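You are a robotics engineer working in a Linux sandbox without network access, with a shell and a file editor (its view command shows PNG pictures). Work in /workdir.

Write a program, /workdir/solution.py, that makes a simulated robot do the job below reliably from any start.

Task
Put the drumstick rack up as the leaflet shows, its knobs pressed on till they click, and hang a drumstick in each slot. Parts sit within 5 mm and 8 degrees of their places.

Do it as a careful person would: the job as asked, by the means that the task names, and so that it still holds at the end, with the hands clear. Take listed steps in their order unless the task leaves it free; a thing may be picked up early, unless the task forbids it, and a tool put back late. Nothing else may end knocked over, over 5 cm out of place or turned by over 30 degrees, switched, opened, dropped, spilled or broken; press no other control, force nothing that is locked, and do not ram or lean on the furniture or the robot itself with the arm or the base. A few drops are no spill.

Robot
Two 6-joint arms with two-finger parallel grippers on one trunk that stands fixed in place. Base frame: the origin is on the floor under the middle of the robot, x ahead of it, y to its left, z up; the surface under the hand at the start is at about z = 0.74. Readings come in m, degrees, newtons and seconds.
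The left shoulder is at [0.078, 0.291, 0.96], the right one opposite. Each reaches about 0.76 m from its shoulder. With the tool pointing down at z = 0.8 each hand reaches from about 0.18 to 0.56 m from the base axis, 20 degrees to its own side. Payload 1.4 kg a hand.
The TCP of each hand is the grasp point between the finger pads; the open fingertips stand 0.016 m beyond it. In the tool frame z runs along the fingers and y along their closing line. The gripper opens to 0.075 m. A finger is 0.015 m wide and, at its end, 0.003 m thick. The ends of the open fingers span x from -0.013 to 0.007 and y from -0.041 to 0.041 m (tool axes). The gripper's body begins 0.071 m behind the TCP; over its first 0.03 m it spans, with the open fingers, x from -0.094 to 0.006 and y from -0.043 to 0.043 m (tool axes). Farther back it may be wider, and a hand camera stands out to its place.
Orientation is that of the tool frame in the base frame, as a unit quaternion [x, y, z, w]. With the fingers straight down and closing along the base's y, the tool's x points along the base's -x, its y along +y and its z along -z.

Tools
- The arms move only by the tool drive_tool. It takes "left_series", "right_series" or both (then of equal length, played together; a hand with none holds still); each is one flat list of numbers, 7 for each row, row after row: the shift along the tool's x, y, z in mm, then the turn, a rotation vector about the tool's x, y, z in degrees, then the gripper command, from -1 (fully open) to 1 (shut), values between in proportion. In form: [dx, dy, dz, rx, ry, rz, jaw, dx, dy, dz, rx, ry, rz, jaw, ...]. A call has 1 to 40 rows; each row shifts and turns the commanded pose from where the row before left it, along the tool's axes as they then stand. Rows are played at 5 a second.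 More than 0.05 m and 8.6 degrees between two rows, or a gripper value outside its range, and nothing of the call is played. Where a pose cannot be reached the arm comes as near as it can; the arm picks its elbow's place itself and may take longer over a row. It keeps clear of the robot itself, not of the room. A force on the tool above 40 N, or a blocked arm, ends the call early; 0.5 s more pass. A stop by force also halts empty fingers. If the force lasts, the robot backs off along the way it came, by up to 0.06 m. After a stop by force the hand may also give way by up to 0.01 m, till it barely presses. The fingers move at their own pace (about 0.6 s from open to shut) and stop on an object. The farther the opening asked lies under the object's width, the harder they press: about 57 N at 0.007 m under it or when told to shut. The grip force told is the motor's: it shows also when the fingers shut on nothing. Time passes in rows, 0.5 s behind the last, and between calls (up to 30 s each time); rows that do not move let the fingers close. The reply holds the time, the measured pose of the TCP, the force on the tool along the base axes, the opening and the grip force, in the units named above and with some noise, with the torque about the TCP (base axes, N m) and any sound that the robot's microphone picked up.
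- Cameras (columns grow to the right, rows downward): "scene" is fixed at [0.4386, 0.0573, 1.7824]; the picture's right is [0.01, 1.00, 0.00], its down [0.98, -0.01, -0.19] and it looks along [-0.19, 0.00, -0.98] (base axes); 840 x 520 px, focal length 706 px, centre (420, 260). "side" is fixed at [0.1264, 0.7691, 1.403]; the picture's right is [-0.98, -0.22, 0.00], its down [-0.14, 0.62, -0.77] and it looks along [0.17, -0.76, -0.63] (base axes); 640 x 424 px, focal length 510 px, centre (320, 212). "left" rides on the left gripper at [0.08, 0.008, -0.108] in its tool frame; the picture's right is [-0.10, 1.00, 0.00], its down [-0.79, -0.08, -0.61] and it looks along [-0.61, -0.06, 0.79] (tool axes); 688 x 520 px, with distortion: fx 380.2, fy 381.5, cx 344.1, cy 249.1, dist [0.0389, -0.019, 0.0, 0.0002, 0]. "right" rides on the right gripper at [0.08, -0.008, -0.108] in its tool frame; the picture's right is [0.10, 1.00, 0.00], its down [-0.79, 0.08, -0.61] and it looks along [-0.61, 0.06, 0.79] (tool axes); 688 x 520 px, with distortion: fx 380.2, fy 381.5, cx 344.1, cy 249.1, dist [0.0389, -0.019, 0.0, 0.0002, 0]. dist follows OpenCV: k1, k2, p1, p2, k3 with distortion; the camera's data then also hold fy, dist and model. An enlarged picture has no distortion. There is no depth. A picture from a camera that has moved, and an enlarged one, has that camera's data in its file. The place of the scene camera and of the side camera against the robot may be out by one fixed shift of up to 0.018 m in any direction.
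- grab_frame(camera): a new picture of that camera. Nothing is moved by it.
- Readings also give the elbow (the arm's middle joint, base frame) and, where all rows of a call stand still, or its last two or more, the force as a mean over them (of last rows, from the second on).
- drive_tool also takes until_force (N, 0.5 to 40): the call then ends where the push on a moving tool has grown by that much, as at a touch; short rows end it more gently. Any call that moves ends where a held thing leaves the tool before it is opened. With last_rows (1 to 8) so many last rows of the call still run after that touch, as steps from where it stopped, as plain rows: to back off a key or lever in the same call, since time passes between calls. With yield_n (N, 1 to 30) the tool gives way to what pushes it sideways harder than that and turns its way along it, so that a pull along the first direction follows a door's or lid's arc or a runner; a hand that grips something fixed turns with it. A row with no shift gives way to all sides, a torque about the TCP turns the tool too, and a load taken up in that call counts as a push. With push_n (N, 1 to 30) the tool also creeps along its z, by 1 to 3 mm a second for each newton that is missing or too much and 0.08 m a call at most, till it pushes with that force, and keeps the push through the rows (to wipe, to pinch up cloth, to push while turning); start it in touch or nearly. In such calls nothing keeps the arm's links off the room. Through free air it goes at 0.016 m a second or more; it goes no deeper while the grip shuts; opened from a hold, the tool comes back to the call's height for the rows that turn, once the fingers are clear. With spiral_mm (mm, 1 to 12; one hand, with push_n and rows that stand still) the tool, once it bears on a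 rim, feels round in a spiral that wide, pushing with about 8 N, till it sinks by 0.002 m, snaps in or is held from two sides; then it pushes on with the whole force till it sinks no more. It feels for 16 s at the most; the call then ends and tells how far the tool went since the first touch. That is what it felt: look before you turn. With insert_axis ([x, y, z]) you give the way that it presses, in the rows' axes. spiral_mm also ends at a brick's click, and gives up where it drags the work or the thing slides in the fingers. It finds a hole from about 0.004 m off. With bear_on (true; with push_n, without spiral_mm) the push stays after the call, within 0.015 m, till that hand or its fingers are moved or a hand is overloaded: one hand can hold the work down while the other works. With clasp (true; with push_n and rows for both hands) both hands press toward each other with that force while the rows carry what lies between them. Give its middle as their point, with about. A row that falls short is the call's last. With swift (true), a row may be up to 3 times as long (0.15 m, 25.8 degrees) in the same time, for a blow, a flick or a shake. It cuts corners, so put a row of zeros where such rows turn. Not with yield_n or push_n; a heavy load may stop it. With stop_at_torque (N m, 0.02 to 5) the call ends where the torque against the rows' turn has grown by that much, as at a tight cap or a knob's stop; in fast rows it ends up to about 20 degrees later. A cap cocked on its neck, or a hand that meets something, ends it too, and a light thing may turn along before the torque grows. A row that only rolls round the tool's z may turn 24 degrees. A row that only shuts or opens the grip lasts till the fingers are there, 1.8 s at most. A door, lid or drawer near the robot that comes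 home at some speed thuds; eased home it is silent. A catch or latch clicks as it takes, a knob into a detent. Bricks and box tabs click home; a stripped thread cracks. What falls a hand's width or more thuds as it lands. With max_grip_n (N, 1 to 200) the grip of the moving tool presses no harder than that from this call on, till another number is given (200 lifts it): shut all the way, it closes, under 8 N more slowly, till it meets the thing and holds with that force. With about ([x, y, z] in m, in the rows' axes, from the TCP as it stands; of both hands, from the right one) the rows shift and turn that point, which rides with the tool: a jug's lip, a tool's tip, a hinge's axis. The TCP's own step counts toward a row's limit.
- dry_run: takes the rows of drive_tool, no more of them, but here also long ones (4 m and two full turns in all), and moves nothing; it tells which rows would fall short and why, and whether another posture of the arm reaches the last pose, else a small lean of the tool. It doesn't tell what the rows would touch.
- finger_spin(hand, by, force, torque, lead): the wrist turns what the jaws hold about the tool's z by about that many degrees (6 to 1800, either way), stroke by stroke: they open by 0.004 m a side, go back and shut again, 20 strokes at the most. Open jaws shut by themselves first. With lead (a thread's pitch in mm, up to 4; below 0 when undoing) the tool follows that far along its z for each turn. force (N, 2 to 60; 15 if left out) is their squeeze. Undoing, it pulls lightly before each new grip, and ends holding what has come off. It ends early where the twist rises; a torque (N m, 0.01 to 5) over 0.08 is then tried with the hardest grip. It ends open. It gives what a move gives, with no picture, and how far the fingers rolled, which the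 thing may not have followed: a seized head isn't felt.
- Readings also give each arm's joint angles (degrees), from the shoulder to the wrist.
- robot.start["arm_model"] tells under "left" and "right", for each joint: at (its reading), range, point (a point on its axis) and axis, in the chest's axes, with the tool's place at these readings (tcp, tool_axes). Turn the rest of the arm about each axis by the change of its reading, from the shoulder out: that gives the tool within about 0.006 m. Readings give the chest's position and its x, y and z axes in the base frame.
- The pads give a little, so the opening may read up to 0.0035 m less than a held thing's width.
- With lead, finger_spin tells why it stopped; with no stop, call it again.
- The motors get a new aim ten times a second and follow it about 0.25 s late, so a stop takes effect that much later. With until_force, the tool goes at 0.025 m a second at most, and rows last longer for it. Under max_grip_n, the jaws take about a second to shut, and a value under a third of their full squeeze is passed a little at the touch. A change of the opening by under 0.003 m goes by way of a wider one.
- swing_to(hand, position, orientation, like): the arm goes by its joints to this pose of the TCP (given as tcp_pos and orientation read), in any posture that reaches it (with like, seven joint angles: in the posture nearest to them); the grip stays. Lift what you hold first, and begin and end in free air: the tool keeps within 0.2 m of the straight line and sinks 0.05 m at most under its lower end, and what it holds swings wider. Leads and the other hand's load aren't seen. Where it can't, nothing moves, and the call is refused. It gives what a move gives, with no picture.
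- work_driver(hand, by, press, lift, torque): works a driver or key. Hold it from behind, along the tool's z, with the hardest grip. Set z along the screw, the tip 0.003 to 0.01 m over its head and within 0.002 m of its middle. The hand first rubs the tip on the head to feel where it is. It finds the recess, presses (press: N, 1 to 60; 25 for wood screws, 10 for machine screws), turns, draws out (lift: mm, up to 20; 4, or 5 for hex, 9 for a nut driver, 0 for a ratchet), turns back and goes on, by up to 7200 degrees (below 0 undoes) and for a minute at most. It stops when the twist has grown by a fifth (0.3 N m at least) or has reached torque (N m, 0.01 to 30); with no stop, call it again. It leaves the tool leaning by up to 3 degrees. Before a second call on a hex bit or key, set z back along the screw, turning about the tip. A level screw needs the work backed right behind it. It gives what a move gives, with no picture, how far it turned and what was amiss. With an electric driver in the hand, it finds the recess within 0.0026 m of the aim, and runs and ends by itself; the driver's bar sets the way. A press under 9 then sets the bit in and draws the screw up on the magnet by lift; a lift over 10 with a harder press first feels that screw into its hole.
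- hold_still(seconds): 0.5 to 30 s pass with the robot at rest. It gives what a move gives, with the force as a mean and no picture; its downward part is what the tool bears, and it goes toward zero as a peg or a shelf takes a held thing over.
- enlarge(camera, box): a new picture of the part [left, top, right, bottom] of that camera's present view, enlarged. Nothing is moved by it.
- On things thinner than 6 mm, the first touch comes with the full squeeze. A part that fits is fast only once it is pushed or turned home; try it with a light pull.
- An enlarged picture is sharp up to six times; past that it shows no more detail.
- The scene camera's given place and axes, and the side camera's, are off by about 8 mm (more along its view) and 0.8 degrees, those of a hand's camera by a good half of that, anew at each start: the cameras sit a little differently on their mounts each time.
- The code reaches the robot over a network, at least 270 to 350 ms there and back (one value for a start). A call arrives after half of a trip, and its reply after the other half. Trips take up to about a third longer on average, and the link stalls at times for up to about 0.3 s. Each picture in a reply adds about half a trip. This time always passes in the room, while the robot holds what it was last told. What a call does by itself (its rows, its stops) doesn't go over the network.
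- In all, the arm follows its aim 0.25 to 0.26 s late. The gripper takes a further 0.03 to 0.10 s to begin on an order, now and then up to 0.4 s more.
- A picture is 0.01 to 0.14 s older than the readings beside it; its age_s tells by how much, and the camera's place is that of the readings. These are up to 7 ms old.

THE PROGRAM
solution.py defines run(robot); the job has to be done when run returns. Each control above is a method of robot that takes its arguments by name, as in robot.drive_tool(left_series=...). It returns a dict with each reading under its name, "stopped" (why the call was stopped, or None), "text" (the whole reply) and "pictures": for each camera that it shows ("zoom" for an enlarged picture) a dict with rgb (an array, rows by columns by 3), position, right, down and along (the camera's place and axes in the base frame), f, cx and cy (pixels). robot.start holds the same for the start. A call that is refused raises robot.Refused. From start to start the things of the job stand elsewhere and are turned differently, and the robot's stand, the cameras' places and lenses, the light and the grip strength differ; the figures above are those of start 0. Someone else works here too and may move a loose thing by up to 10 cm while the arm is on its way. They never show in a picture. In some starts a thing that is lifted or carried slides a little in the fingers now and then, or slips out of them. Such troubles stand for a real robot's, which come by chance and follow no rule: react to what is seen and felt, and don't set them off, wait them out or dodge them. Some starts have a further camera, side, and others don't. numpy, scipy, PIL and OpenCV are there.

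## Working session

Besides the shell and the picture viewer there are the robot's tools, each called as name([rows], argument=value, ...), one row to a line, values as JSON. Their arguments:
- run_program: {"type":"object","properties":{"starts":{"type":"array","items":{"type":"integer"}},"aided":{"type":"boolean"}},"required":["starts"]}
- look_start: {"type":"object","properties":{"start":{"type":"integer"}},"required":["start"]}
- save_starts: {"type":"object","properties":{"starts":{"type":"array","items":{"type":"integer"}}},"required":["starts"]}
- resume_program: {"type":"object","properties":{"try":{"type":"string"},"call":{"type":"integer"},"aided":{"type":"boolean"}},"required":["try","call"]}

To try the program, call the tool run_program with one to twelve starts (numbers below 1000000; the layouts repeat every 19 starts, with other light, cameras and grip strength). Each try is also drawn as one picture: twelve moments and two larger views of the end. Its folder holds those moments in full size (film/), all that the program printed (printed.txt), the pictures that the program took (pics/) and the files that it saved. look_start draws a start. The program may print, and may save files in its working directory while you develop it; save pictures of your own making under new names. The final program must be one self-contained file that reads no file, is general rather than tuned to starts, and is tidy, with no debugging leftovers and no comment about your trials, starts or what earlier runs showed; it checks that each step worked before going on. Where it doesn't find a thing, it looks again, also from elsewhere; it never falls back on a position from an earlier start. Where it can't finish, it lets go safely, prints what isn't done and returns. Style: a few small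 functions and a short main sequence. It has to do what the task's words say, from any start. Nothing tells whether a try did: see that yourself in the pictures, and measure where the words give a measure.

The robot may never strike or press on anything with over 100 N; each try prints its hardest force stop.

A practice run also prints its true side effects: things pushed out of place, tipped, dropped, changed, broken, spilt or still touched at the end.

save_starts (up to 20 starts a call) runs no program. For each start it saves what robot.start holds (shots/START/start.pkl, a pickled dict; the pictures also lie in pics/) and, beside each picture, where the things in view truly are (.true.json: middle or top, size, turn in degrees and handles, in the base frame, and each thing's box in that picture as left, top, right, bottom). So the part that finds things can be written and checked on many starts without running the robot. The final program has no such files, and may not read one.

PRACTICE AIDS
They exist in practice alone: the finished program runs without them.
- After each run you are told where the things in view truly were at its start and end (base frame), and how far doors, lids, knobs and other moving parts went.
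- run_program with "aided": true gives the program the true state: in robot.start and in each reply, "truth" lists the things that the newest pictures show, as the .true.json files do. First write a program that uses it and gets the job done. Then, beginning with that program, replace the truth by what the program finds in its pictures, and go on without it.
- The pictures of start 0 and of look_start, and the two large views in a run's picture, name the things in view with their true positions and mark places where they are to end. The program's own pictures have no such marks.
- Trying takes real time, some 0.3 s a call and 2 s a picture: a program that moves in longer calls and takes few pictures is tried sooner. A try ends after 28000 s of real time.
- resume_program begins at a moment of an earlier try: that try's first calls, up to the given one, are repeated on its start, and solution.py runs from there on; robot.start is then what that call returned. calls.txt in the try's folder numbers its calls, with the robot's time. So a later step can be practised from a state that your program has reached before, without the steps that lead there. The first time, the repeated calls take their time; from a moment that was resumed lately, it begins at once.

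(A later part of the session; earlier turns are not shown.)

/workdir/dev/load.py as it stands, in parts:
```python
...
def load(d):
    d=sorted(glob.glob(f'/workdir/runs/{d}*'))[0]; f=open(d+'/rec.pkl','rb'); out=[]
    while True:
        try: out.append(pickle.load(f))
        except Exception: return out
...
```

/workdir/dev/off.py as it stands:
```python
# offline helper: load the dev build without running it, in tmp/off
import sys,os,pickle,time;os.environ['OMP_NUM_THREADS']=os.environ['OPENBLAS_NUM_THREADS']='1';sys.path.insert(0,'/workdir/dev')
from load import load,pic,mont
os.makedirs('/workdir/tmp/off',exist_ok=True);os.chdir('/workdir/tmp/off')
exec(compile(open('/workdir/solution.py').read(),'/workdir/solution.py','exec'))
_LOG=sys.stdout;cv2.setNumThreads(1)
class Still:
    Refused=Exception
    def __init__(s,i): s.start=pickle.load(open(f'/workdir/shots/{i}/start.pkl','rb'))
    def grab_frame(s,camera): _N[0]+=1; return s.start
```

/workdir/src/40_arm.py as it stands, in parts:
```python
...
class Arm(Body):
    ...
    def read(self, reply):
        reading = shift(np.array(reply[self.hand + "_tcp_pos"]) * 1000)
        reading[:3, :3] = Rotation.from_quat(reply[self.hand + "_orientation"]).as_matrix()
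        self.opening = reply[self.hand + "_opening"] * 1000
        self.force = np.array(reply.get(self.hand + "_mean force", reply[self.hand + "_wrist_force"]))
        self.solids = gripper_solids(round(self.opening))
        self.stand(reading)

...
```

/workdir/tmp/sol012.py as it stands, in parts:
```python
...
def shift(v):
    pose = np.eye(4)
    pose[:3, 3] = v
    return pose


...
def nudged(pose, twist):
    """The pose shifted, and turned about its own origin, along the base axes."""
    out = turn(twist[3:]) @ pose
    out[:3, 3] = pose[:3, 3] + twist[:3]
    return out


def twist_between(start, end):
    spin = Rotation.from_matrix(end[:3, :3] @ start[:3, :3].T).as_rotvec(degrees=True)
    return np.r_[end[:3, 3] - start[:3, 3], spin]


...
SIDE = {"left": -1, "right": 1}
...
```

run_program(starts=[20,25,31,16,4,19], aided=true)

```text
start 20: the program ran to its end; ended at 447 s after 147 calls; force stops 0; side effects: none; picture: runs/015_start20/film.png
truly, at the start (base frame, m): rack post middle [0.37, -0.161, 0.77], turned -90.0 degrees; rack post middle [0.37, -0.226, 0.77], turned -90.0 degrees; slotted bar middle [0.225, 0.07, 0.766], turned -90.0 degrees; chicken drumstick middle [0.223, 0.399, 0.775], turned 3.0 degrees; chicken drumstick middle [0.274, 0.361, 0.775], turned 176.0 degrees; chicken drumstick middle [0.322, 0.399, 0.775], turned 2.0 degrees; chicken drumstick middle [0.365, 0.361, 0.775], turned -175.0 degrees; chicken drumstick middle [0.418, 0.399, 0.775], turned -2.0 degrees; post knob middle [0.245, -0.303, 0.764], turned -76.0 degrees; post knob middle [0.18, -0.207, 0.764], turned -122.0 degrees; steel chicken tray middle [0.32, 0.38, 0.761], turned -90.0 degrees; drip pan middle [0.37, 0.07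, 0.771], turned -90.0 degrees; long yellow board middle [0.32, 0.09, 0.755], turned -90.0 degrees; drumstick rack leaflet middle [0.57, 0.09, 0.873], turned -90.0 degrees
truly, at the end (base frame, m): rack post middle [0.37, 0.22, 0.838], turned -2.0 degrees; rack post middle [0.37, -0.08, 0.838], turned -1.0 degrees; slotted bar middle [0.225, 0.07, 0.766], turned -90.0 degrees; chicken drumstick middle [0.223, 0.399, 0.775], turned 3.0 degrees; chicken drumstick middle [0.274, 0.361, 0.775], turned 176.0 degrees; chicken drumstick middle [0.322, 0.399, 0.775], turned 2.0 degrees; chicken drumstick middle [0.365, 0.361, 0.775], turned -175.0 degrees; chicken drumstick middle [0.418, 0.399, 0.775], turned -2.0 degrees; post knob middle [0.245, -0.303, 0.764], turned -76.0 degrees; post knob middle [0.18, -0.207, 0.764], turned -122.0 degrees; steel chicken tray middle [0.32, 0.38, 0.761], turned -90.0 degrees; long yellow board middle [0.32, 0.09, 0.755], turned -90.0 degrees
Setback: something is in the hand's way
Setback: no bar can be reached
Setback: no bar can be reached
Setback: no bar can be reached
Setback: no bar can be reached
Setback: no bar can be reached
Not done: the bar
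Not done: the left knob
Not done: the right knob
Not done: the drumstick 1 from the right
Not done: the drumstick 2 from the right
Not done: the drumstick 3 from the right
Not done: the drumstick 4 from the right
Not done: the drumstick 5 from the right

start 25: the program ran to its end; ended at 514 s after 161 calls; force stops 0; side effects: none; picture: runs/015_start25/film.png
truly, at the start (base frame, m): rack post middle [0.37, -0.16, 0.77], turned -90.0 degrees; rack post middle [0.37, -0.225, 0.77], turned -90.0 degrees; slotted bar middle [0.225, 0.07, 0.766], turned -90.0 degrees; chicken drumstick middle [0.223, 0.399, 0.775], turned 3.0 degrees; chicken drumstick middle [0.274, 0.361, 0.775], turned 176.0 degrees; chicken drumstick middle [0.322, 0.399, 0.775], turned 2.0 degrees; chicken drumstick middle [0.364, 0.361, 0.775], turned -175.0 degrees; chicken drumstick middle [0.418, 0.399, 0.775], turned -2.0 degrees; post knob middle [0.43, -0.291, 0.764], turned 46.0 degrees; post knob middle [0.371, -0.306, 0.764], turned -175.0 degrees; drip pan middle [0.37, 0.07, 0.771], turned -90.0 degrees; long yellow board middle [0.32, 0.09, 0.755], turned -90.0 degrees; steel chicken tray middle [0.32, 0.38, 0.761], turned -90.0 degrees; drumstick rack leaflet middle [0.57, 0.09, 0.873], turned -90.0 degrees
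truly, at the end (base frame, m): rack post middle [0.37, 0.22, 0.838], turned 3.0 degrees; rack post middle [0.37, -0.08, 0.838], turned -18.0 degrees; slotted bar middle [0.225, 0.07, 0.766], turned -90.0 degrees; chicken drumstick middle [0.223, 0.399, 0.775], turned 3.0 degrees; chicken drumstick middle [0.274, 0.361, 0.775], turned 176.0 degrees; chicken drumstick middle [0.322, 0.399, 0.775], turned 2.0 degrees; chicken drumstick middle [0.364, 0.361, 0.775], turned -175.0 degrees; chicken drumstick middle [0.418, 0.399, 0.775], turned -2.0 degrees; post knob middle [0.43, -0.291, 0.764], turned 46.0 degrees; post knob middle [0.371, -0.306, 0.764], turned -175.0 degrees; steel chicken tray middle [0.32, 0.38, 0.761], turned -90.0 degrees; long yellow board middle [0.32, 0.09, 0.755], turned -90.0 degrees
Setback: something is in the hand's way
Setback: no post can be reached
Setback: no bar can be reached
Setback: no bar can be reached
Setback: no bar can be reached
Setback: no bar can be reached
Setback: no bar can be reached
Not done: the bar
Not done: the left knob
Not done: the right knob
Not done: the drumstick 1 from the right
Not done: the drumstick 2 from the right
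Not done: the drumstick 3 from the right
Not done: the drumstick 4 from the right
Not done: the drumstick 5 from the right

start 31: the program ran to its end; ended at 916 s after 402 calls; force stops 0; side effects: none; picture: runs/015_start31/film.png
truly, at the start (base frame, m): rack post middle [0.42, -0.161, 0.77], turned -90.0 degrees; rack post middle [0.42, -0.226, 0.77], turned -90.0 degrees; slotted bar middle [0.275, 0.07, 0.766], turned -90.0 degrees; chicken drumstick middle [0.273, 0.399, 0.775], turned 3.0 degrees; chicken drumstick middle [0.324, 0.361, 0.775], turned 176.0 degrees; chicken drumstick middle [0.372, 0.399, 0.775], turned 2.0 degrees; chicken drumstick middle [0.415, 0.361, 0.775], turned -175.0 degrees; chicken drumstick middle [0.468, 0.399, 0.775], turned -2.0 degrees; post knob middle [0.314, -0.324, 0.764], turned -20.0 degrees; post knob middle [0.449, -0.259, 0.764], turned 4.0 degrees; long yellow board middle [0.37, 0.09, 0.755], turned -90.0 degrees; drip pan middle [0.42, 0.07, 0.771], turned -90.0 degrees; steel chicken tray middle [0.37, 0.38, 0.761], turned -90.0 degrees; drumstick rack leaflet middle [0.629, 0.055, 0.873], turned -89.0 degrees
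truly, at the end (base frame, m): rack post middle [0.42, -0.08, 0.838], turned -21.0 degrees; rack post middle [0.42, 0.22, 0.838], turned 0.0 degrees; slotted bar middle [0.421, 0.07, 0.902], turned -90.0 degrees; chicken drumstick middle [0.422, -0.036, 0.859], turned 91.0 degrees; chicken drumstick middle [0.421, 0.017, 0.859], turned 91.0 degrees; chicken drumstick middle [0.421, 0.07, 0.859], turned 89.0 degrees; chicken drumstick middle [0.42, 0.124, 0.859], turned 90.0 degrees; chicken drumstick middle [0.419, 0.175, 0.859], turned 90.0 degrees; post knob middle [0.421, -0.08, 0.917], turned 179.0 degrees; post knob middle [0.42, 0.22, 0.917], turned -6.0 degrees; steel chicken tray middle [0.37, 0.38, 0.761], turned -90.0 degrees

start 16: the program ran to its end; ended at 433 s after 136 calls; force stops 0; side effects: none; picture: runs/015_start16/film.png
truly, at the start (base frame, m): rack post middle [0.42, -0.11, 0.77], turned -90.0 degrees; rack post middle [0.42, -0.175, 0.77], turned -90.0 degrees; slotted bar middle [0.275, 0.12, 0.766], turned -90.0 degrees; chicken drumstick middle [0.273, 0.449, 0.775], turned 3.0 degrees; chicken drumstick middle [0.324, 0.411, 0.775], turned 176.0 degrees; chicken drumstick middle [0.372, 0.449, 0.775], turned 2.0 degrees; chicken drumstick middle [0.414, 0.411, 0.775], turned -175.0 degrees; chicken drumstick middle [0.468, 0.449, 0.775], turned -2.0 degrees; post knob middle [0.389, -0.279, 0.764], turned -48.0 degrees; post knob middle [0.265, -0.193, 0.764], turned -80.0 degrees; long yellow board middle [0.37, 0.14, 0.755], turned -90.0 degrees; drip pan middle [0.42, 0.12, 0.771], turned -90.0 degrees; steel chicken tray middle [0.37, 0.43, 0.761], turned -90.0 degrees; drumstick rack leaflet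 middle [0.62, 0.14, 0.873], turned -90.0 degrees
truly, at the end (base frame, m): rack post middle [0.42, -0.11, 0.77], turned -90.0 degrees; rack post middle [0.42, 0.27, 0.838], turned 2.0 degrees; slotted bar middle [0.275, 0.12, 0.766], turned -90.0 degrees; chicken drumstick middle [0.273, 0.449, 0.775], turned 3.0 degrees; chicken drumstick middle [0.324, 0.411, 0.775], turned 176.0 degrees; chicken drumstick middle [0.372, 0.449, 0.775], turned 2.0 degrees; chicken drumstick middle [0.414, 0.411, 0.775], turned -175.0 degrees; chicken drumstick middle [0.468, 0.449, 0.775], turned -2.0 degrees; post knob middle [0.389, -0.279, 0.764], turned -48.0 degrees; post knob middle [0.265, -0.193, 0.764], turned -80.0 degrees; steel chicken tray middle [0.37, 0.43, 0.761], turned -90.0 degrees; long yellow board middle [0.37, 0.14, 0.755], turned -90.0 degrees; drip pan middle [0.42, 0.12, 0.771], turned -90.0 degrees
Setback: something is in the hand's way
Setback: no post can be reached
Setback: the post lies the other way round
Setback: the post lies the other way round
Setback: the post lies the other way round
Setback: the post lies the other way round
Not done: the right post
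Not done: the bar
Not done: the left knob
Not done: the right knob
Not done: the drumstick 1 from the right
Not done: the drumstick 2 from the right
Not done: the drumstick 3 from the right
Not done: the drumstick 4 from the right
Not done: the drumstick 5 from the right

start 4: the program ran to its end; ended at 913 s after 389 calls; force stops 0; side effects: none; picture: runs/015_start4/film.png
truly, at the start (base frame, m): rack post middle [0.42, -0.21, 0.77], turned -90.0 degrees; rack post middle [0.42, -0.275, 0.77], turned -90.0 degrees; slotted bar middle [0.275, 0.02, 0.766], turned -90.0 degrees; chicken drumstick middle [0.273, 0.349, 0.775], turned 3.0 degrees; chicken drumstick middle [0.324, 0.311, 0.775], turned 176.0 degrees; chicken drumstick middle [0.372, 0.349, 0.775], turned 2.0 degrees; chicken drumstick middle [0.414, 0.311, 0.775], turned -175.0 degrees; chicken drumstick middle [0.468, 0.349, 0.775], turned -2.0 degrees; post knob middle [0.438, -0.309, 0.764], turned 13.0 degrees; post knob middle [0.244, -0.337, 0.764], turned -24.0 degrees; drip pan middle [0.42, 0.02, 0.771], turned -90.0 degrees; long yellow board middle [0.37, 0.04, 0.755], turned -90.0 degrees; steel chicken tray middle [0.37, 0.33, 0.761], turned -90.0 degrees; drumstick rack leaflet middle [0.625, 0.026, 0.873], turned -88.0 degrees
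truly, at the end (base frame, m): rack post middle [0.42, -0.13, 0.838], turned -18.0 degrees; rack post middle [0.42, 0.17, 0.838], turned 1.0 degrees; slotted bar middle [0.421, 0.02, 0.902], turned -90.0 degrees; chicken drumstick middle [0.423, -0.033, 0.859], turned 90.0 degrees; chicken drumstick middle [0.422, -0.086, 0.859], turned 91.0 degrees; chicken drumstick middle [0.422, 0.02, 0.859], turned 91.0 degrees; chicken drumstick middle [0.422, 0.074, 0.859], turned 91.0 degrees; chicken drumstick middle [0.423, 0.126, 0.859], turned 90.0 degrees; post knob middle [0.421, -0.13, 0.917], turned 11.0 degrees; post knob middle [0.42, 0.17, 0.917], turned -128.0 degrees; steel chicken tray middle [0.37, 0.33, 0.761], turned -90.0 degrees

start 19: the program ran to its end; ended at 1483 s after 494 calls; force stops 0; side effects: none; picture: runs/015_start19/film.png
truly, at the start (base frame, m): rack post middle [0.42, -0.21, 0.77], turned -90.0 degrees; rack post middle [0.42, -0.275, 0.77], turned -90.0 degrees; slotted bar middle [0.275, 0.02, 0.766], turned -90.0 degrees; chicken drumstick middle [0.273, 0.349, 0.775], turned 3.0 degrees; chicken drumstick middle [0.324, 0.311, 0.775], turned 176.0 degrees; chicken drumstick middle [0.372, 0.349, 0.775], turned 2.0 degrees; chicken drumstick middle [0.414, 0.311, 0.775], turned -175.0 degrees; chicken drumstick middle [0.468, 0.349, 0.775], turned -2.0 degrees; post knob middle [0.333, -0.11, 0.764], turned 165.0 degrees; post knob middle [0.254, -0.278, 0.764], turned -41.0 degrees; long yellow board middle [0.37, 0.04, 0.755], turned -90.0 degrees; drip pan middle [0.42, 0.02, 0.771], turned -90.0 degrees; steel chicken tray middle [0.37, 0.33, 0.761], turned -90.0 degrees; drumstick rack leaflet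 middle [0.624, 0.029, 0.873], turned -91.0 degrees
truly, at the end (base frame, m): rack post middle [0.419, -0.135, 0.838], turned -33.0 degrees; rack post middle [0.42, 0.165, 0.838], turned 3.0 degrees; slotted bar middle [0.418, 0.015, 0.902], turned -90.0 degrees; chicken drumstick middle [0.415, -0.039, 0.859], turned 95.0 degrees; chicken drumstick middle [0.414, -0.092, 0.859], turned 94.0 degrees; chicken drumstick middle [0.417, 0.014, 0.859], turned 93.0 degrees; chicken drumstick middle [0.417, 0.067, 0.859], turned 101.0 degrees; chicken drumstick middle [0.419, 0.12, 0.859], turned 92.0 degrees; post knob middle [0.418, 0.15, 0.917], turned -120.0 degrees; post knob middle [0.418, -0.135, 0.919], turned -164.0 degrees; steel chicken tray middle [0.37, 0.33, 0.761], turned -90.0 degrees
Setback: the drumstick slipped out of the fingers
Setback: the drumstick slipped out of the fingers
Setback: no loose knob is to be seen
Setback: no post can be reached
Setback: no post can be reached
Setback: no post can be reached
Setback: no post can be reached
Setback: no post can be reached
Not done: the left post
Not done: the left knob
```

```bash
cd /workdir; for s in 20 25 16; do echo == $s; grep -n -m1 -B14 -A22 SETB runs/015_start$s/log.txt | cut -c1-260; done
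```

```text
== 20
52-[37 103s]      err post[-1.3, -1.2, -0.6] yaw 16.0 tilt 2 (est 2) drum[-3.0, -2.3, 1.0] drum[-4.1, -1.6, 0.7] drum[-3.1, -1.1, 0.4] drum[-1.4, 0.1, -2.6] GRIP [1.2, -0.1, -1.9, 0.0, 0.1, -0.1]
53-[37 103s] strayed? post 0.82 0.82 [-0.09 -0.02 -0.03 -0.01 -0.03  0.07] 
54-[37 103s] doubt post [0.77 0.25 0.91]
55-[37 103s] watch left from [-95.   164.54  62.46]
56-[40 114s]   study ['left', 'left'] boar:0.85 pan:0.72 tray:0.92 bar:0.54 post:0.84 post:0.38 knob:0.60 knob:0.57 drum:0.75 L[0.2, 0.4, -0.1] R[0.1, -0.0, 0.5] 1.0s
57-[40 114s]      err post[-1.4, -1.4, -0.5] yaw 16.0 tilt 2 (est 2) drum[-3.6, -1.4, 0.9] GRIP [1.3, -0.1, -2.0, 0.0, 0.1, -0.1]
58-[40 114s] strayed? post 0.84 0.82 [-0.16  0.02  0.04 -0.   -0.54  0.18] 
59-[40 114s] doubt post [0.27 0.19 0.3 ]
60-[41 117s] guide [ 0.  0. 39.] [ 0.81 -0.68 -0.83  0.04 -0.08 -0.1 ] F [-2.95 -2.87  0.89]
61-[43 117s]   study ['right', 'left'] boar:0.80 pan:0.73 tray:0.91 bar:0.53 post:0.82 post:0.25 knob:0.60 knob:0.57 drum:0.71 L[0.1, 0.1, 0.1] R[-0.1, -0.1, 0.1] 0.3s
62-[43 117s]      err post[-0.3, -2.4, -2.2] yaw 17.0 tilt 0 (est 0) post[2.3, -1.0, -0.5] knob[1.3, -2.1, 0.1] drum[-3.4, -1.3, 1.1] GRIP [1.4, -0.1, -1.9, 0.0, 0.2, -0.1]
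63-[43 117s] strayed? post 0.82 0.85 [-1.17  0.02  0.5  -0.    0.74 -0.05] 
64-[43 117s] doubt post [0.29 0.29 0.45]
65-[46 122s] guide [ 0.   0.  32.5] [-0.47 -0.45 -3.25 -0.24  0.25 -0.33] F [ 2.79  3.11 -3.78]
66:[46 122s] SETBACK something is in the hand's way
67-[51 143s]   study ['scene'] boar:0.92 pan:0.93 tray:0.91 bar:0.93 post:0.60 knob:0.54 knob:0.38 drum:0.75 drum:0.77 drum:0.23 drum:0.75 L[-0.1, -0.3, 0.1] R[0.0, -0.2, -0.2] 0.3s
68-[51 143s]      err knob[1.4, -2.2, 0.2] drum[-2.5, -2.3, 1.3] drum[-3.4, -1.6, 1.1] drum[-2.7, -1.3, 1.0] GRIP [1.4, -0.1, -2.0, 0.0, 0.2, -0.0]
69-[53 148s]   study ['left'] boar:0.71 pan:0.86 tray:0.94 bar:0.82 drum:0.71 drum:0.77 drum:0.70 drum:0.63 L[-0.0, -0.1, 0.2] R[-0.0, 0.0, -0.0] 0.4s
70-[53 148s]      err drum[-2.5, -2.1, 1.2] drum[-3.4, -1.5, 1.1] drum[-2.6, -1.3, 0.9] GRIP [1.4, -0.1, -2.0, 0.0, 0.2, -0.0]
71-[53 148s] board [(0.97, 319, 88, 754, 'K'), (0.84, 319, 88, 754, ''), (0.7, 320, -180, 754, ''), (0.51, 319, 30, 754, ''), (0.42, 319, 144, 754, '')]
72-[53 148s] pan [(1.03, 369, 69, 754, 'K'), (0.91, 369, 69, 754, ''), (0.05, 251, 98, 754, ''), (-0.22, 251, 52, 754, ''), (-0.23, 251, 36, 754, '')]
73-[53 148s] tray [(1.1, 317, 379, 754, 'K'), (0.96, 314, 379, 754, ''), (0.5, 290, 155, 754, ''), (0.32, 377, 379, 754, ''), (0.11, 315, -207, 754, '')]
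74-[53 148s] bar [(1.02, 224, 68, 762, 'K'), (0.9, 225, 67, 762, ''), (0.46, 224, 120, 761, ''), (0.45, 225, 14, 761, ''), (0.18, 225, -39, 762, '')]
75-[53 148s] post [(0.86, 292, -227, 771, 'K'), (0.69, 292, -221, 762, ''), (0.46, 452, -227, 765, ''), (0.35, 423, 11, 767, ''), (0.35, 424, -95, 767, ''), (0.33, 423, 175, 767, ''), (0.31, 423, 70, 767, '')]
76-[53 148s] knob [(1.1, 246, -305, 754, 'K'), (1.04, 181, -209, 754, 'K'), (0.54, 247, -305, 754, ''), (0.42, 247, -303, 774, ''), (0.42, 180, -209, 754, ''), (0.39, 237, -304, 765, ''), (0.32, 171, -209, 765, '')]
77-[53 148s] drumstick [(0.99, 356, 413, 773, 'K'), (0.99, 275, 412, 773, 'K'), (0.89, 416, 345, 769, 'K'), (0.89, 322, 344, 772, 'K'), (0.84, 275, 412, 772, ''), (0.83, 357, 413, 772, ''), (0.71, 322, 345, 771, ''), (0.71, 414, 345, 771, ''), (0.44, 374, 252,
78-[53 148s] board [(0.97, 319, 88, 754, 'K'), (0.84, 319, 88, 754, ''), (0.71, 320, -180, 754, ''), (0.51, 319, 32, 754, ''), (0.41, 319, 140, 754, '')]
79-[53 148s] pan [(1.03, 369, 69, 754, 'K'), (0.91, 369, 69, 754, ''), (0.06, 251, 98, 754, ''), (-0.12, 370, -61, 754, ''), (-0.21, 251, 35, 754, '')]
80-[53 148s] tray [(1.1, 317, 379, 754, 'K'), (0.96, 317, 379, 754, ''), (0.5, 290, 155, 754, ''), (0.3, 291, 12, 754, ''), (0.09, 316, -208, 754, '')]
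81-[53 148s] bar [(1.02, 224, 68, 762, 'K'), (0.9, 225, 67, 762, ''), (0.48, 224, 120, 761, ''), (0.47, 225, 14, 761, ''), (0.18, 225, -39, 762, '')]
82-[53 148s] post [(0.86, 292, -227, 771, 'K'), (0.76, 495, 41, 788, ''), (0.71, 496, -126, 788, ''), (0.65, 319, -403, 767, ''), (0.64, 157, -403, 767, ''), (0.64, 292, -222, 763, ''), (0.47, 452, -227, 765, '')]
83-[53 148s] knob [(1.1, 246, -305, 754, 'K'), (1.04, 181, -209, 754, 'K'), (0.54, 247, -305, 754, ''), (0.42, 247, -304, 774, ''), (0.42, 180, -209, 754, ''), (0.39, 237, -304, 765, ''), (0.32, 171, -209, 765, '')]
84-[53 148s] drumstick [(0.99, 356, 413, 773, 'K'), (0.99, 275, 412, 773, 'K'), (0.89, 416, 345, 769, 'K'), (0.89, 322, 344, 772, 'K'), (0.83, 357, 413, 772, ''), (0.82, 275, 412, 772, ''), (0.72, 414, 345, 771, ''), (0.7, 322, 345, 771, ''), (0.44, 375, 251, 
85-[55 163s]   study ['left'] boar:0.64 pan:0.83 tray:0.96 drum:0.82 drum:0.77 drum:0.62 drum:0.62 L[-0.2, -0.4, 0.1] R[0.0, 0.1, -0.0] 0.6s
86-[55 163s]      err drum[-3.5, -1.4, 1.1] drum[-2.6, -2.1, 1.1] drum[-2.7, -1.2, 0.9] GRIP [1.4, -0.1, -2.0, 0.0, 0.2, -0.0]
87-[55 163s] board [(0.92, 319, 88, 754, 'K'), (0.8, 319, 88, 754, ''), (0.54, 320, -174, 754, ''), (0.39, 319, 28, 754, ''), (0.36, 319, 141, 754, '')]
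88-[55 163s] pan [(1.02, 369, 69, 754, 'K'), (0.9, 369, 69, 754, ''), (0.03, 251, 92, 754, ''), (-0.02, 370, -12, 754, ''), (-0.11, 514, 21, 754, '')]
== 25
62-[42 119s]   study ['right', 'left'] boar:0.59 pan:0.71 tray:0.92 bar:0.68 post:0.52 post:0.33 knob:0.10 drum:0.53 drum:0.62 L[-0.0, 0.0, 0.0] R[-0.0, 0.1, 0.2] 0.3s
63-[42 119s]      err post[0.0, -0.4, -1.2] yaw 2.0 tilt 0 (est 0) knob[-0.1, -2.6, -2.6] GRIP [2.8, -0.2, -1.4, 0.0, -0.7, -0.0]
64-[42 119s] strayed? post 0.51 0.65 [ 1.38 -0.45 -3.8  -0.08  3.23  0.26] YES
65-[42 119s] doubt post [0.39 2.95 1.1 ]
66-[42 119s] watch left from [-152.6     2.22  210.49]
67-[45 130s]   study ['left', 'left'] boar:0.67 pan:0.85 tray:0.97 post:0.88 drum:0.76 drum:0.69 drum:0.51 drum:0.68 drum:0.41 L[0.2, -0.2, 0.1] R[-0.3, 1.0, 0.6] 1.0s
68-[45 130s]      err post[-1.3, -0.1, 0.3] yaw 2.0 tilt 0 (est 1) GRIP [2.7, -0.3, -1.8, -0.2, -0.6, 0.4]
69-[45 130s] strayed? post 0.89 0.89 [ 0.98  0.    0.04  0.06 -0.04 -0.33] 
70-[45 130s] doubt post [0.31 0.19 0.47]
71-[50 140s] guide [ 0.   0.  32.5] [ 0.3   0.31  0.25  0.09 -0.29 -0.07] F [ 1.33  1.77 -4.26]
72-[53 144s] guide [ 0.  0. 24.] [ 1.02  2.13  3.69  0.95 -0.42  0.21] F [0.35 0.58 1.6 ]
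73-[53 144s] guide [ 0.   0.  32.5] [ 1.02  2.13 -4.81  0.95 -0.42  0.21] F [0.35 0.58 1.6 ]
74-[55 148s] guide [ 0.  0. 39.] [-1.33 -2.7  -3.63 -0.98  0.5  -0.09] F [ 1.34  1.53 -2.59]
75-[56 150s] guide [ 0.  0. 54.] [ 0.69  0.26  0.78  0.21 -0.29  0.03] F [ 0.89  1.01 -4.07]
76:[56 150s] SETBACK something is in the hand's way
77-[60 169s]   study ['scene'] boar:0.95 pan:0.86 tray:0.95 bar:0.95 post:0.65 post:0.37 knob:0.59 knob:0.60 drum:0.71 drum:0.70 drum:0.71 drum:0.70 drum:0.51 L[-0.1, -0.2, 0.2] R[0.7, 0.9, -0.7] 0.6s
78-[60 169s]      err post[-0.8, 1.1, 1.3] yaw -50.0 tilt 69 (est 70) knob[0.5, -1.8, -2.0] GRIP [2.6, -0.3, -1.6, -0.2, -0.6, 0.4]
79-[62 174s]   study ['left'] boar:0.70 pan:0.88 tray:0.94 bar:0.81 drum:0.74 drum:0.73 drum:0.69 L[0.5, -0.7, -0.4] R[-0.1, 0.1, -0.0] 0.5s
80-[62 174s]      err GRIP [2.6, -0.3, -1.7, -0.2, -0.6, 0.4]
81-[62 174s] board [(1.01, 319, 90, 754, 'K'), (0.9, 319, 89, 754, ''), (0.56, 319, 36, 754, ''), (0.53, 319, 143, 754, ''), (0.5, 319, -6, 754, '')]
82-[62 174s] pan [(1.03, 369, 70, 754, 'K'), (0.92, 369, 70, 754, ''), (0.07, 369, -57, 754, ''), (0.07, 251, 94, 754, ''), (-0.2, 384, 325, 754, '')]
83-[62 174s] tray [(1.1, 319, 380, 754, 'K'), (0.97, 319, 380, 754, ''), (0.32, 290, 150, 754, ''), (0.31, 378, 380, 754, ''), (0.04, 318, -211, 754, '')]
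84-[62 174s] bar [(1.04, 224, 70, 762, 'K'), (0.91, 224, 70, 762, ''), (0.45, 224, 123, 762, ''), (0.43, 224, 17, 762, ''), (0.16, 224, -36, 762, '')]
85-[62 174s] post [(0.74, 448, -221, 763, ''), (0.67, 290, -220, 763, ''), (0.55, 291, -226, 769, 'K'), (0.34, 450, 489, 767, ''), (0.25, 369, 220, 758, 'S'), (0.23, 292, 488, 767, ''), (0.21, 453, 307, 774, '')]
86-[62 174s] knob [(1.1, 371, -308, 753, 'K'), (1.1, 430, -293, 752, 'K'), (0.6, 371, -307, 754, ''), (0.6, 430, -292, 754, ''), (0.45, 430, -290, 774, ''), (0.45, 371, -305, 774, ''), (0.45, 361, -306, 765, '')]
87-[62 174s] drumstick [(0.94, 277, 414, 772, 'K'), (0.91, 225, 346, 771, 'K'), (0.9, 358, 414, 772, 'K'), (0.88, 324, 346, 771, 'K'), (0.85, 212, 509, 771, 'K'), (0.77, 277, 414, 771, ''), (0.74, 358, 414, 772, ''), (0.72, 323, 346, 772, ''), (0.68, 414, 346,
88-[63 182s] SAVED call 63
89-[66 195s]   study ['right'] post:0.80 L[0.0, 0.0, 0.0] R[0.0, 0.0, 0.0] 0.2s
90-[66 195s]      err post[1.3, 0.1, -2.0] yaw 3.0 tilt 0 (est 1) GRIP [2.9, -0.2, -1.4, -0.1, -1.3, 0.1]
91-[66 195s] strayed? post 0.8 0.78 [-0.35 -0.08  0.54 -0.01 -0.07  0.2 ] 
92-[66 195s] doubt post [2.3  4.14 3.02]
93-[66 195s] watch left from [-152.6     2.22  210.49]
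94-[69 200s]   study ['left', 'left'] post:0.88 boar:0.70 pan:0.93 tray:0.97 drum:0.82 drum:0.63 drum:0.74 drum:0.53 drum:0.40 L[0.1, -0.1, 0.1] R[-1.0, -0.2, 0.6] 0.8s
95-[69 200s]      err post[-0.1, -0.1, -1.0] yaw 3.0 tilt 0 (est 0) GRIP [3.2, -0.2, -1.4, -0.1, -1.7, 0.1]
96-[69 200s] strayed? post 0.88 0.89 [-0.21  0.06 -0.03  0.11 -0.    0.08] 
97-[69 200s] doubt post [0.81 0.21 1.02]
98-[69 200s] watch left from [-49.17 183.52  62.46]
== 16
59-[38 106s]      err pan[-2.4, -0.3, -0.8] bar[-2.5, 0.0, -0.7] post[-2.5, -0.6, -1.3] yaw 16.0 tilt 2 (est 2) GRIP [0.7, 0.1, -1.8, -0.0, 0.4, 0.2]
60-[38 106s] strayed? post 0.79 0.79 [-0.08  0.04 -0.02 -0.13 -0.01  0.02] 
61-[38 106s] doubt post [0.76 0.28 0.9 ]
62-[38 106s] watch left from [-49.17 183.52  62.46]
63-[41 116s]   study ['left', 'left'] boar:0.74 pan:0.73 tray:0.91 bar:0.57 post:0.85 post:0.77 knob:0.42 knob:0.78 drum:0.73 drum:0.78 L[0.0, -1.1, 0.2] R[0.8, 0.1, 0.8] 0.9s
64-[41 116s]      err post[-1.7, -0.4, 0.4] yaw 16.0 tilt 2 (est 2) knob[-2.5, -0.2, -1.3] knob[-2.3, -1.1, -1.3] GRIP [0.7, 0.1, -1.8, -0.0, 0.4, 0.2]
65-[41 116s] strayed? post 0.85 0.86 [-0.35  0.03 -0.13  0.01 -0.81  0.02] 
66-[41 116s] doubt post [0.25 0.21 0.32]
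67-[43 121s] guide [ 0. -0. 39.] [ 0.11 -0.55 -2.14 -0.14  0.15  0.1 ] F [ 3.11  3.49 -1.83]
68-[45 121s]   study ['right', 'left'] boar:0.58 pan:0.73 tray:0.92 bar:0.55 post:0.54 post:0.60 knob:0.42 knob:0.50 drum:0.73 drum:0.74 L[0.1, -0.1, 0.0] R[-0.0, 0.0, 0.2] 0.5s
69-[45 121s]      err post[0.3, -0.2, -0.1] yaw 17.0 tilt 0 (est 0) knob[-2.4, -0.2, -1.2] knob[-2.2, -1.1, -1.2] GRIP [0.8, 0.0, -1.7, 0.0, 0.4, 0.2]
70-[45 121s] strayed? post 0.54 0.55 [ 0.81 -0.05 -0.08 -0.02 -0.09  0.02] 
71-[45 121s] doubt post [0.49 0.34 0.55]
72-[50 130s] guide [-0.   0.  32.5] [-0.25 -0.71 -3.08 -0.36  0.   -0.01] F [ 5.31  5.23 -3.65]
73:[50 130s] SETBACK something is in the hand's way
74-[55 149s]   study ['scene'] boar:0.52 pan:0.92 tray:0.63 bar:0.95 post:0.39 knob:0.62 knob:0.62 drum:0.71 drum:0.72 drum:0.70 drum:0.70 drum:0.50 L[0.6, -0.0, 0.1] R[-0.0, -0.0, 0.0] 1.5s
75-[55 149s]      err knob[-2.0, -1.0, -1.1] GRIP [0.9, 0.0, -1.8, 0.0, 0.4, 0.2]
76-[57 154s]   study ['left'] boar:0.81 pan:0.88 tray:0.94 bar:0.91 post:0.54 drum:0.74 drum:0.58 drum:0.59 drum:0.72 drum:0.44 L[-0.0, -0.4, 0.2] R[-0.0, 0.1, 0.0] 0.5s
77-[57 154s]      err GRIP [0.9, 0.0, -1.8, 0.0, 0.4, 0.2]
78-[57 154s] board [(0.74, 370, 140, 754, 'K'), (0.58, 369, 140, 754, ''), (0.39, 369, 36, 754, ''), (0.36, 369, 84, 754, ''), (0.34, 330, 140, 754, '')]
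79-[57 154s] pan [(1.04, 419, 120, 754, 'K'), (0.92, 419, 120, 754, ''), (0.31, 419, 50, 754, ''), (-0.11, 301, 150, 754, ''), (-0.16, 420, 372, 754, '')]
80-[57 154s] tray [(0.94, 369, 430, 754, 'K'), (0.88, 356, 430, 754, ''), (0.32, 428, 430, 754, ''), (0.14, 340, 178, 754, ''), (0.12, 355, -160, 754, '')]
81-[57 154s] bar [(1.03, 274, 120, 762, 'K'), (0.92, 274, 120, 762, ''), (0.44, 273, 67, 762, ''), (0.38, 274, 173, 762, ''), (0.09, 274, 226, 762, '')]
82-[57 154s] post [(0.67, 492, 174, 756, ''), (0.64, 338, -111, 769, 'K'), (0.64, 491, -287, 784, ''), (0.57, 345, -121, 764, ''), (0.53, 496, -110, 771, ''), (0.49, 486, 317, 773, ''), (0.47, 486, 476, 772, '')]
83-[57 154s] knob [(1.1, 263, -193, 753, 'K'), (1.1, 387, -280, 753, 'K'), (0.62, 263, -193, 754, ''), (0.62, 387, -279, 754, ''), (0.47, 264, -192, 774, ''), (0.47, 387, -278, 774, ''), (0.45, 378, -277, 765, '')]
84-[57 154s] drumstick [(0.92, 276, 396, 770, 'K'), (0.91, 328, 464, 770, 'K'), (0.83, 375, 396, 769, 'K'), (0.82, 409, 464, 772, 'K'), (0.76, 328, 464, 771, ''), (0.72, 276, 396, 771, ''), (0.72, 410, 464, 772, ''), (0.69, 374, 396, 771, ''), (0.68, 466, 396,
85-[58 163s] SAVED call 58
86-[61 176s]   study ['right'] post:0.83 L[0.0, 0.0, 0.0] R[0.0, 0.0, 0.0] 0.1s
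87-[61 176s]      err post[1.3, -0.8, -0.6] yaw 1.0 tilt 2 (est 2) GRIP [1.2, 0.0, -1.5, 0.0, 0.5, 0.2]
88-[61 176s] strayed? post 0.82 0.83 [ 0.4   0.02 -0.13  0.01 -0.4  -0.01] 
89-[61 176s] doubt post [2.65 3.96 3.67]
90-[61 176s] watch left from [-152.6     2.22  210.49]
91-[64 181s]   study ['left', 'left'] post:0.87 boar:0.74 pan:0.92 tray:0.97 drum:0.71 drum:0.77 drum:0.51 drum:0.71 drum:0.58 L[0.3, 0.0, 0.1] R[-1.0, -0.0, 0.1] 0.8s
92-[64 181s]      err post[-0.6, -0.7, 0.2] yaw 1.0 tilt 2 (est 2) GRIP [1.3, 0.1, -1.4, -0.0, 0.3, 0.2]
93-[64 181s] strayed? post 0.87 0.88 [-0.06  0.09 -0.01 -0.09 -0.   -0.01] 
94-[64 181s] doubt post [0.77 0.22 0.96]
95-[64 181s] watch left from [-49.17 183.52  62.46]
```

```bash
cd /workdir; cat dev/load.py | head -30; cat > dev/calls.py <<'E'
# python dev/calls.py RUN from to : commanded vs measured motion
exec(open('/workdir/dev/off.py').read())
R=load(sys.argv[1]);lo,hi=map(int,sys.argv[2:4]);P={}
def rd(r,h):
    T=shift(np.array(r[h+'_tcp_pos'])*1000);T[:3,:3]=Rotation.from_quat(r[h+'_orientation']).as_matrix();return T
for name,n,k,r in R:
    if not r or 'left_tcp_pos' not in r: continue
    for h in SIDE:
        T=rd(r,h)
        if lo<=n<=hi and h+'_series' in k:
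            C=P[h];rows=np.reshape(k[h+'_series'],(-1,7))
            for x in rows: C=C@nudged(np.eye(4),x[:6])
            print(n,h[0],len(rows),'cmd',twist_between(P[h],C).round(1),'got',twist_between(P[h],T).round(1),'F',r.get(h+'_mean force',r[h+'_wrist_force']),'op %.1f'%(r[h+'_opening']*1e3),{a:b for a,b in k.items() if 'series' not in a},r['stopped'] or '')
        P[h]=T
E
python dev/calls.py 015_start20 32 48; echo; python dev/calls.py 015_start25 39 57; echo;  python dev/calls.py 015_start16 40 52
```

```text
import pickle,cv2,numpy as np,glob
def load(d):
    d=sorted(glob.glob(f'/workdir/runs/{d}*'))[0]; f=open(d+'/rec.pkl','rb'); out=[]
    while True:
        try: out.append(pickle.load(f))
        except Exception: return out
def pic(r,name=None):
    p=dict(r['pictures'][name] if name else list(r['pictures'].values())[0])
    if p['rgb'].ndim<3: p['rgb']=cv2.imdecode(p['rgb'],1)[...,::-1].copy()
    return p
def mont(ims,cols,out='/workdir/tmp/a.png',w=None):
    if w: ims=[cv2.resize(i,(w,round(i.shape[0]*w/i.shape[1])),interpolation=cv2.INTER_AREA if w<i.shape[1] else cv2.INTER_CUBIC) for i in ims]
    H=max(i.shape[0] for i in ims);W=max(i.shape[1] for i in ims)
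    ims=[np.pad(i,((0,H-i.shape[0]),(0,W-i.shape[1]),(0,0))) for i in ims]
    while len(ims)%cols: ims.append(np.zeros_like(ims[0]))
    cv2.imwrite(out,np.vstack([np.hstack(ims[i:i+cols]) for i in range(0,len(ims),cols)])[...,::-1])
def ortho(ps,O,U,V,ur,vr,s=5,grid=10):
    u,v=np.meshgrid(np.arange(ur[0]*s,ur[1]*s)/s,np.arange(vr[0]*s,vr[1]*s)/s)
    X=np.array(O)+u[...,None]*np.array(U)/1e3+v[...,None]*np.array(V)/1e3
    out=np.zeros(u.shape+(3,),np.uint8)
    for p in ps:
        d=X-p['position'];z=d@p['along']
        a=(p['cx']-.5+p['f']*(d@p['right'])/z).astype('f4');b=(p['cy']-.5+p['f']*(d@p['down'])/z).astype('f4')
        H,W=p['rgb'].shape[:2];ok=(a>0)&(a<W-1)&(b>0)&(b<H-1)
        out[ok]=cv2.remap(p['rgb'],a,b,cv2.INTER_CUBIC)[ok]
    g=out.copy()
    for t in range(-500,500,grid):
        x=int((t-ur[0])*s);y=int((t-vr[0])*s)
        cv2.line(g,(x,0),(x,9999),(0,255,255));cv2.line(g,(0,y),(9999,y),(0,255,255))
    out=cv2.addWeighted(out,.7,g,.3,0)
32 l 30 cmd [ 33.6 261.7 149.   24.8  -0.8 -65.4] got [ 30.  263.5 148.5  24.8  -1.  -64.7] F [-1.7, -1.8, -2.1] op 75.1 {} 
33 r 32 cmd [-17.4 378.   95.5  77.  -64.   76.4] got [-16.8 376.3  94.3  77.  -62.5  75.4] F [0.6, -0.2, 0.1] op 11.0 {} 
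35 l 24 cmd [  -6.  -183.9 -135.5  -10.2   13.3   93.7] got [  -7.3 -185.5 -134.   -10.1   13.8   93. ] F [-0.1, -0.1, 0.8] op 75.1 {} 
38 l 27 cmd [  62.4    8.6  -50.8    5.9  -54.7 -112.1] got [  64.3   10.6  -50.7    6.2  -53.9 -111.5] F [-0.7, 0.0, 1.8] op 75.1 {} 
41 r 5 cmd [ -0.8   4.4 -11.2   1.   -1.3   0.1] got [ -0.1   3.6 -12.1   1.   -1.4   0. ] F [-2.95, -2.87, 0.89] op 11.0 {'until_force': 14} 
44 r 3 cmd [-1.2  1.6 -4.  -0.   0.1  0.1] got [-1.6  2.3 -3.2 -0.  -0.   0.3] F [-2.56, -2.98, 1.05] op 11.0 {'until_force': 14} 
45 r 3 cmd [ 1.1 -1.5 -2.3 -0.   0.1 -0.2] got [ 1.9 -0.4 -3.6  0.1 -0.1 -0.2] F [-2.52, -2.85, 1.36] op 11.0 {'until_force': 14} 
46 r 3 cmd [-0.8 -1.1  1.3 -0.1  0.1 -0.1] got [-0.9 -1.1 -2.  -0.3  0.4 -0.4] F [2.79, 3.11, -3.78] op 11.0 {'until_force': 14} 
47 r 6 cmd [ 0.3 -0.5 45.  -0.   0.   0. ] got [-1.7 -1.4 47.2  0.3 -0.3  0.1] F [0.7, 0.7, -2.9] op 11.0 {'until_force': 15} 
48 l 18 cmd [-53.3 173.  184.4  23.8  21.1  25.5] got [-53.5 172.7 182.3  23.5  20.5  25.3] F [-1.0, -1.6, -2.2] op 75.1 {} 

39 r 4 cmd [ 2.1  4.3 -7.   0.3 -1.2 -0. ] got [ 0.9  4.9 -8.  -0.  -0.9  0.1] F [-2.04, -3.37, 1.53] op 11.2 {'until_force': 14} 
40 r 3 cmd [ 1.2 -0.6  1.   0.3 -0.3 -0.1] got [ 1.2 -0.9  0.9  0.  -0.3 -0.2] F [-0.25, -0.37, -0.72] op 11.2 {'until_force': 14} 
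43 l 30 cmd [-90.6  -6.7  61.7  19.3  50.7 127.2] got [-91.8  -8.5  62.4  19.1  51.4 126.6] F [-1.2, 1.2, 2.2] op 74.9 {} 
46 r 4 cmd [ 0.8 -0.1 -6.9  0.2 -0.5 -0.2] got [ 0.8  0.4 -5.8  0.5 -0.4 -0.1] F [-1.33, -1.8, 0.74] op 11.2 {'until_force': 14} 
47 r 3 cmd [-0.1 -0.4 -1.2 -0.2 -0.  -0.2] got [ 0.2  0.1 -1.8 -0.  -0.   0.1] F [-1.03, -0.61, 0.9] op 11.2 {'until_force': 14} 
48 r 3 cmd [-0.3 -0.5  0.6 -0.2 -0.  -0.3] got [-0.3 -0.7 -1.1 -0.4 -0.4 -0.3] F [2.15, 2.28, -3.48] op 11.2 {'until_force': 14} 
49 r 3 cmd [0.  0.2 1.7 0.1 0.4 0.1] got [ 1.1 -0.3  1.8  0.2 -0.  -0.1] F [1.07, 1.24, -4.63] op 11.2 {'until_force': 14} 
50 r 3 cmd [-1.1  0.5 -0.1 -0.1  0.4  0.2] got [-1.3  0.6  0.2  0.   0.1  0.1] F [1.33, 1.77, -4.26] op 11.2 {'until_force': 14} 
51 r 4 cmd [ 0.1  0.  -8.8 -0.1  0.3  0.1] got [ 0.5  1.3 -4.4 -0.   0.4  0.1] F [-2.83, -4.08, 2.46] op 11.2 {'until_force': 14} 
52 r 4 cmd [-0.4 -1.3 -4.4 -0.1 -0.1  0. ] got [ 0.  -0.3 -0.5  0.6 -0.3  0.1] F [-0.92, -0.75, 2.48] op 11.2 {'until_force': 14} 
53 r 3 cmd [-0.4 -1.  -3.9 -0.6  0.2 -0.1] got [-0.1 -0.7 -0.3  0.3 -0.3  0.1] F [0.35, 0.58, 1.6] op 11.2 {'until_force': 14} 
54 r 5 cmd [-0.2 -0.5 11.4 -0.9  0.4 -0.2] got [-0.7 -1.7  2.3 -1.9  1.  -0.2] F [2.21, 3.14, -3.83] op 11.2 {'until_force': 14} 
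55 r 5 cmd [ 0.5  1.2  9.1  0.9 -0.6  0. ] got [ 0.1  0.4  5.6 -0.1 -0.1 -0.1] F [1.34, 1.53, -2.59] op 11.2 {'until_force': 14} 
56 r 7 cmd [ 0.5  0.5 18.6  1.  -0.5  0.1] got [ 0.7  0.4 19.3  1.2 -0.8  0.1] F [0.89, 1.01, -4.07] op 11.2 {'until_force': 14} 
57 l 21 cmd [  7.4 156.9 130.2   3.3 -13.2 -79.3] got [  8.1 156.4 129.6   3.6 -12.7 -78.9] F [-0.1, -0.4, -1.8] op 74.9 {} 

42 r 5 cmd [  2.    2.9 -11.7   1.3  -1.1   0.3] got [  2.8   4.4 -11.2   1.2  -1.1   0.5] F [-5.07, -5.4, 0.68] op 10.9 {'until_force': 14} 
43 r 3 cmd [-0.8 -1.6 -0.5  0.1  0.  -0.1] got [-0.4 -1.8 -2.6 -0.1  0.2 -0. ] F [3.11, 3.49, -1.83] op 10.9 {'until_force': 14} 
46 r 3 cmd [-1.5 -0.1 -3.6  0.2  0.1 -0.1] got [-1.4 -0.9 -0.6  0.9 -0.6  0.1] F [0.28, 0.46, 0.57] op 10.9 {'until_force': 14} 
47 r 4 cmd [ 1.   1.2 -3.7 -0.7  0.5 -0.2] got [-0.1  1.7 -2.  -0.6  0.5  0. ] F [-4.65, -4.87, 0.94] op 10.9 {'until_force': 14} 
48 r 3 cmd [ 1.1 -0.5 -1.7 -0.1 -0.  -0.2] got [ 0.5  0.2 -2.5 -0.   0.1 -0.1] F [-4.58, -5.05, 0.67] op 10.9 {'until_force': 14} 
49 r 3 cmd [ 0.6 -0.7  0.8 -0.1 -0.1 -0.1] got [ 1.6 -0.6  1.1  0.1 -0.1 -0.1] F [-0.45, -0.38, -0.68] op 10.9 {'until_force': 14} 
50 r 3 cmd [-1.  -0.1 -0.3 -0.1 -0.1 -0. ] got [-1.2 -0.1 -3.4 -0.5 -0.1 -0. ] F [5.31, 5.23, -3.65] op 10.9 {'until_force': 14} 
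51 r 7 cmd [ 0.3 -0.6 45.1  0.  -0.   0. ] got [ 0.8 -2.7 43.  -0.2  0.2 -0.1] F [0.4, 1.3, -4.7] op 10.9 {'until_force': 15} 
52 l 14 cmd [-112.7  107.   192.8   26.4   18.6   38.7] got [-112.8  109.6  191.1   25.9   18.3   38.3] F [1.1, 0.1, -0.9] op 74.9 {} 
```

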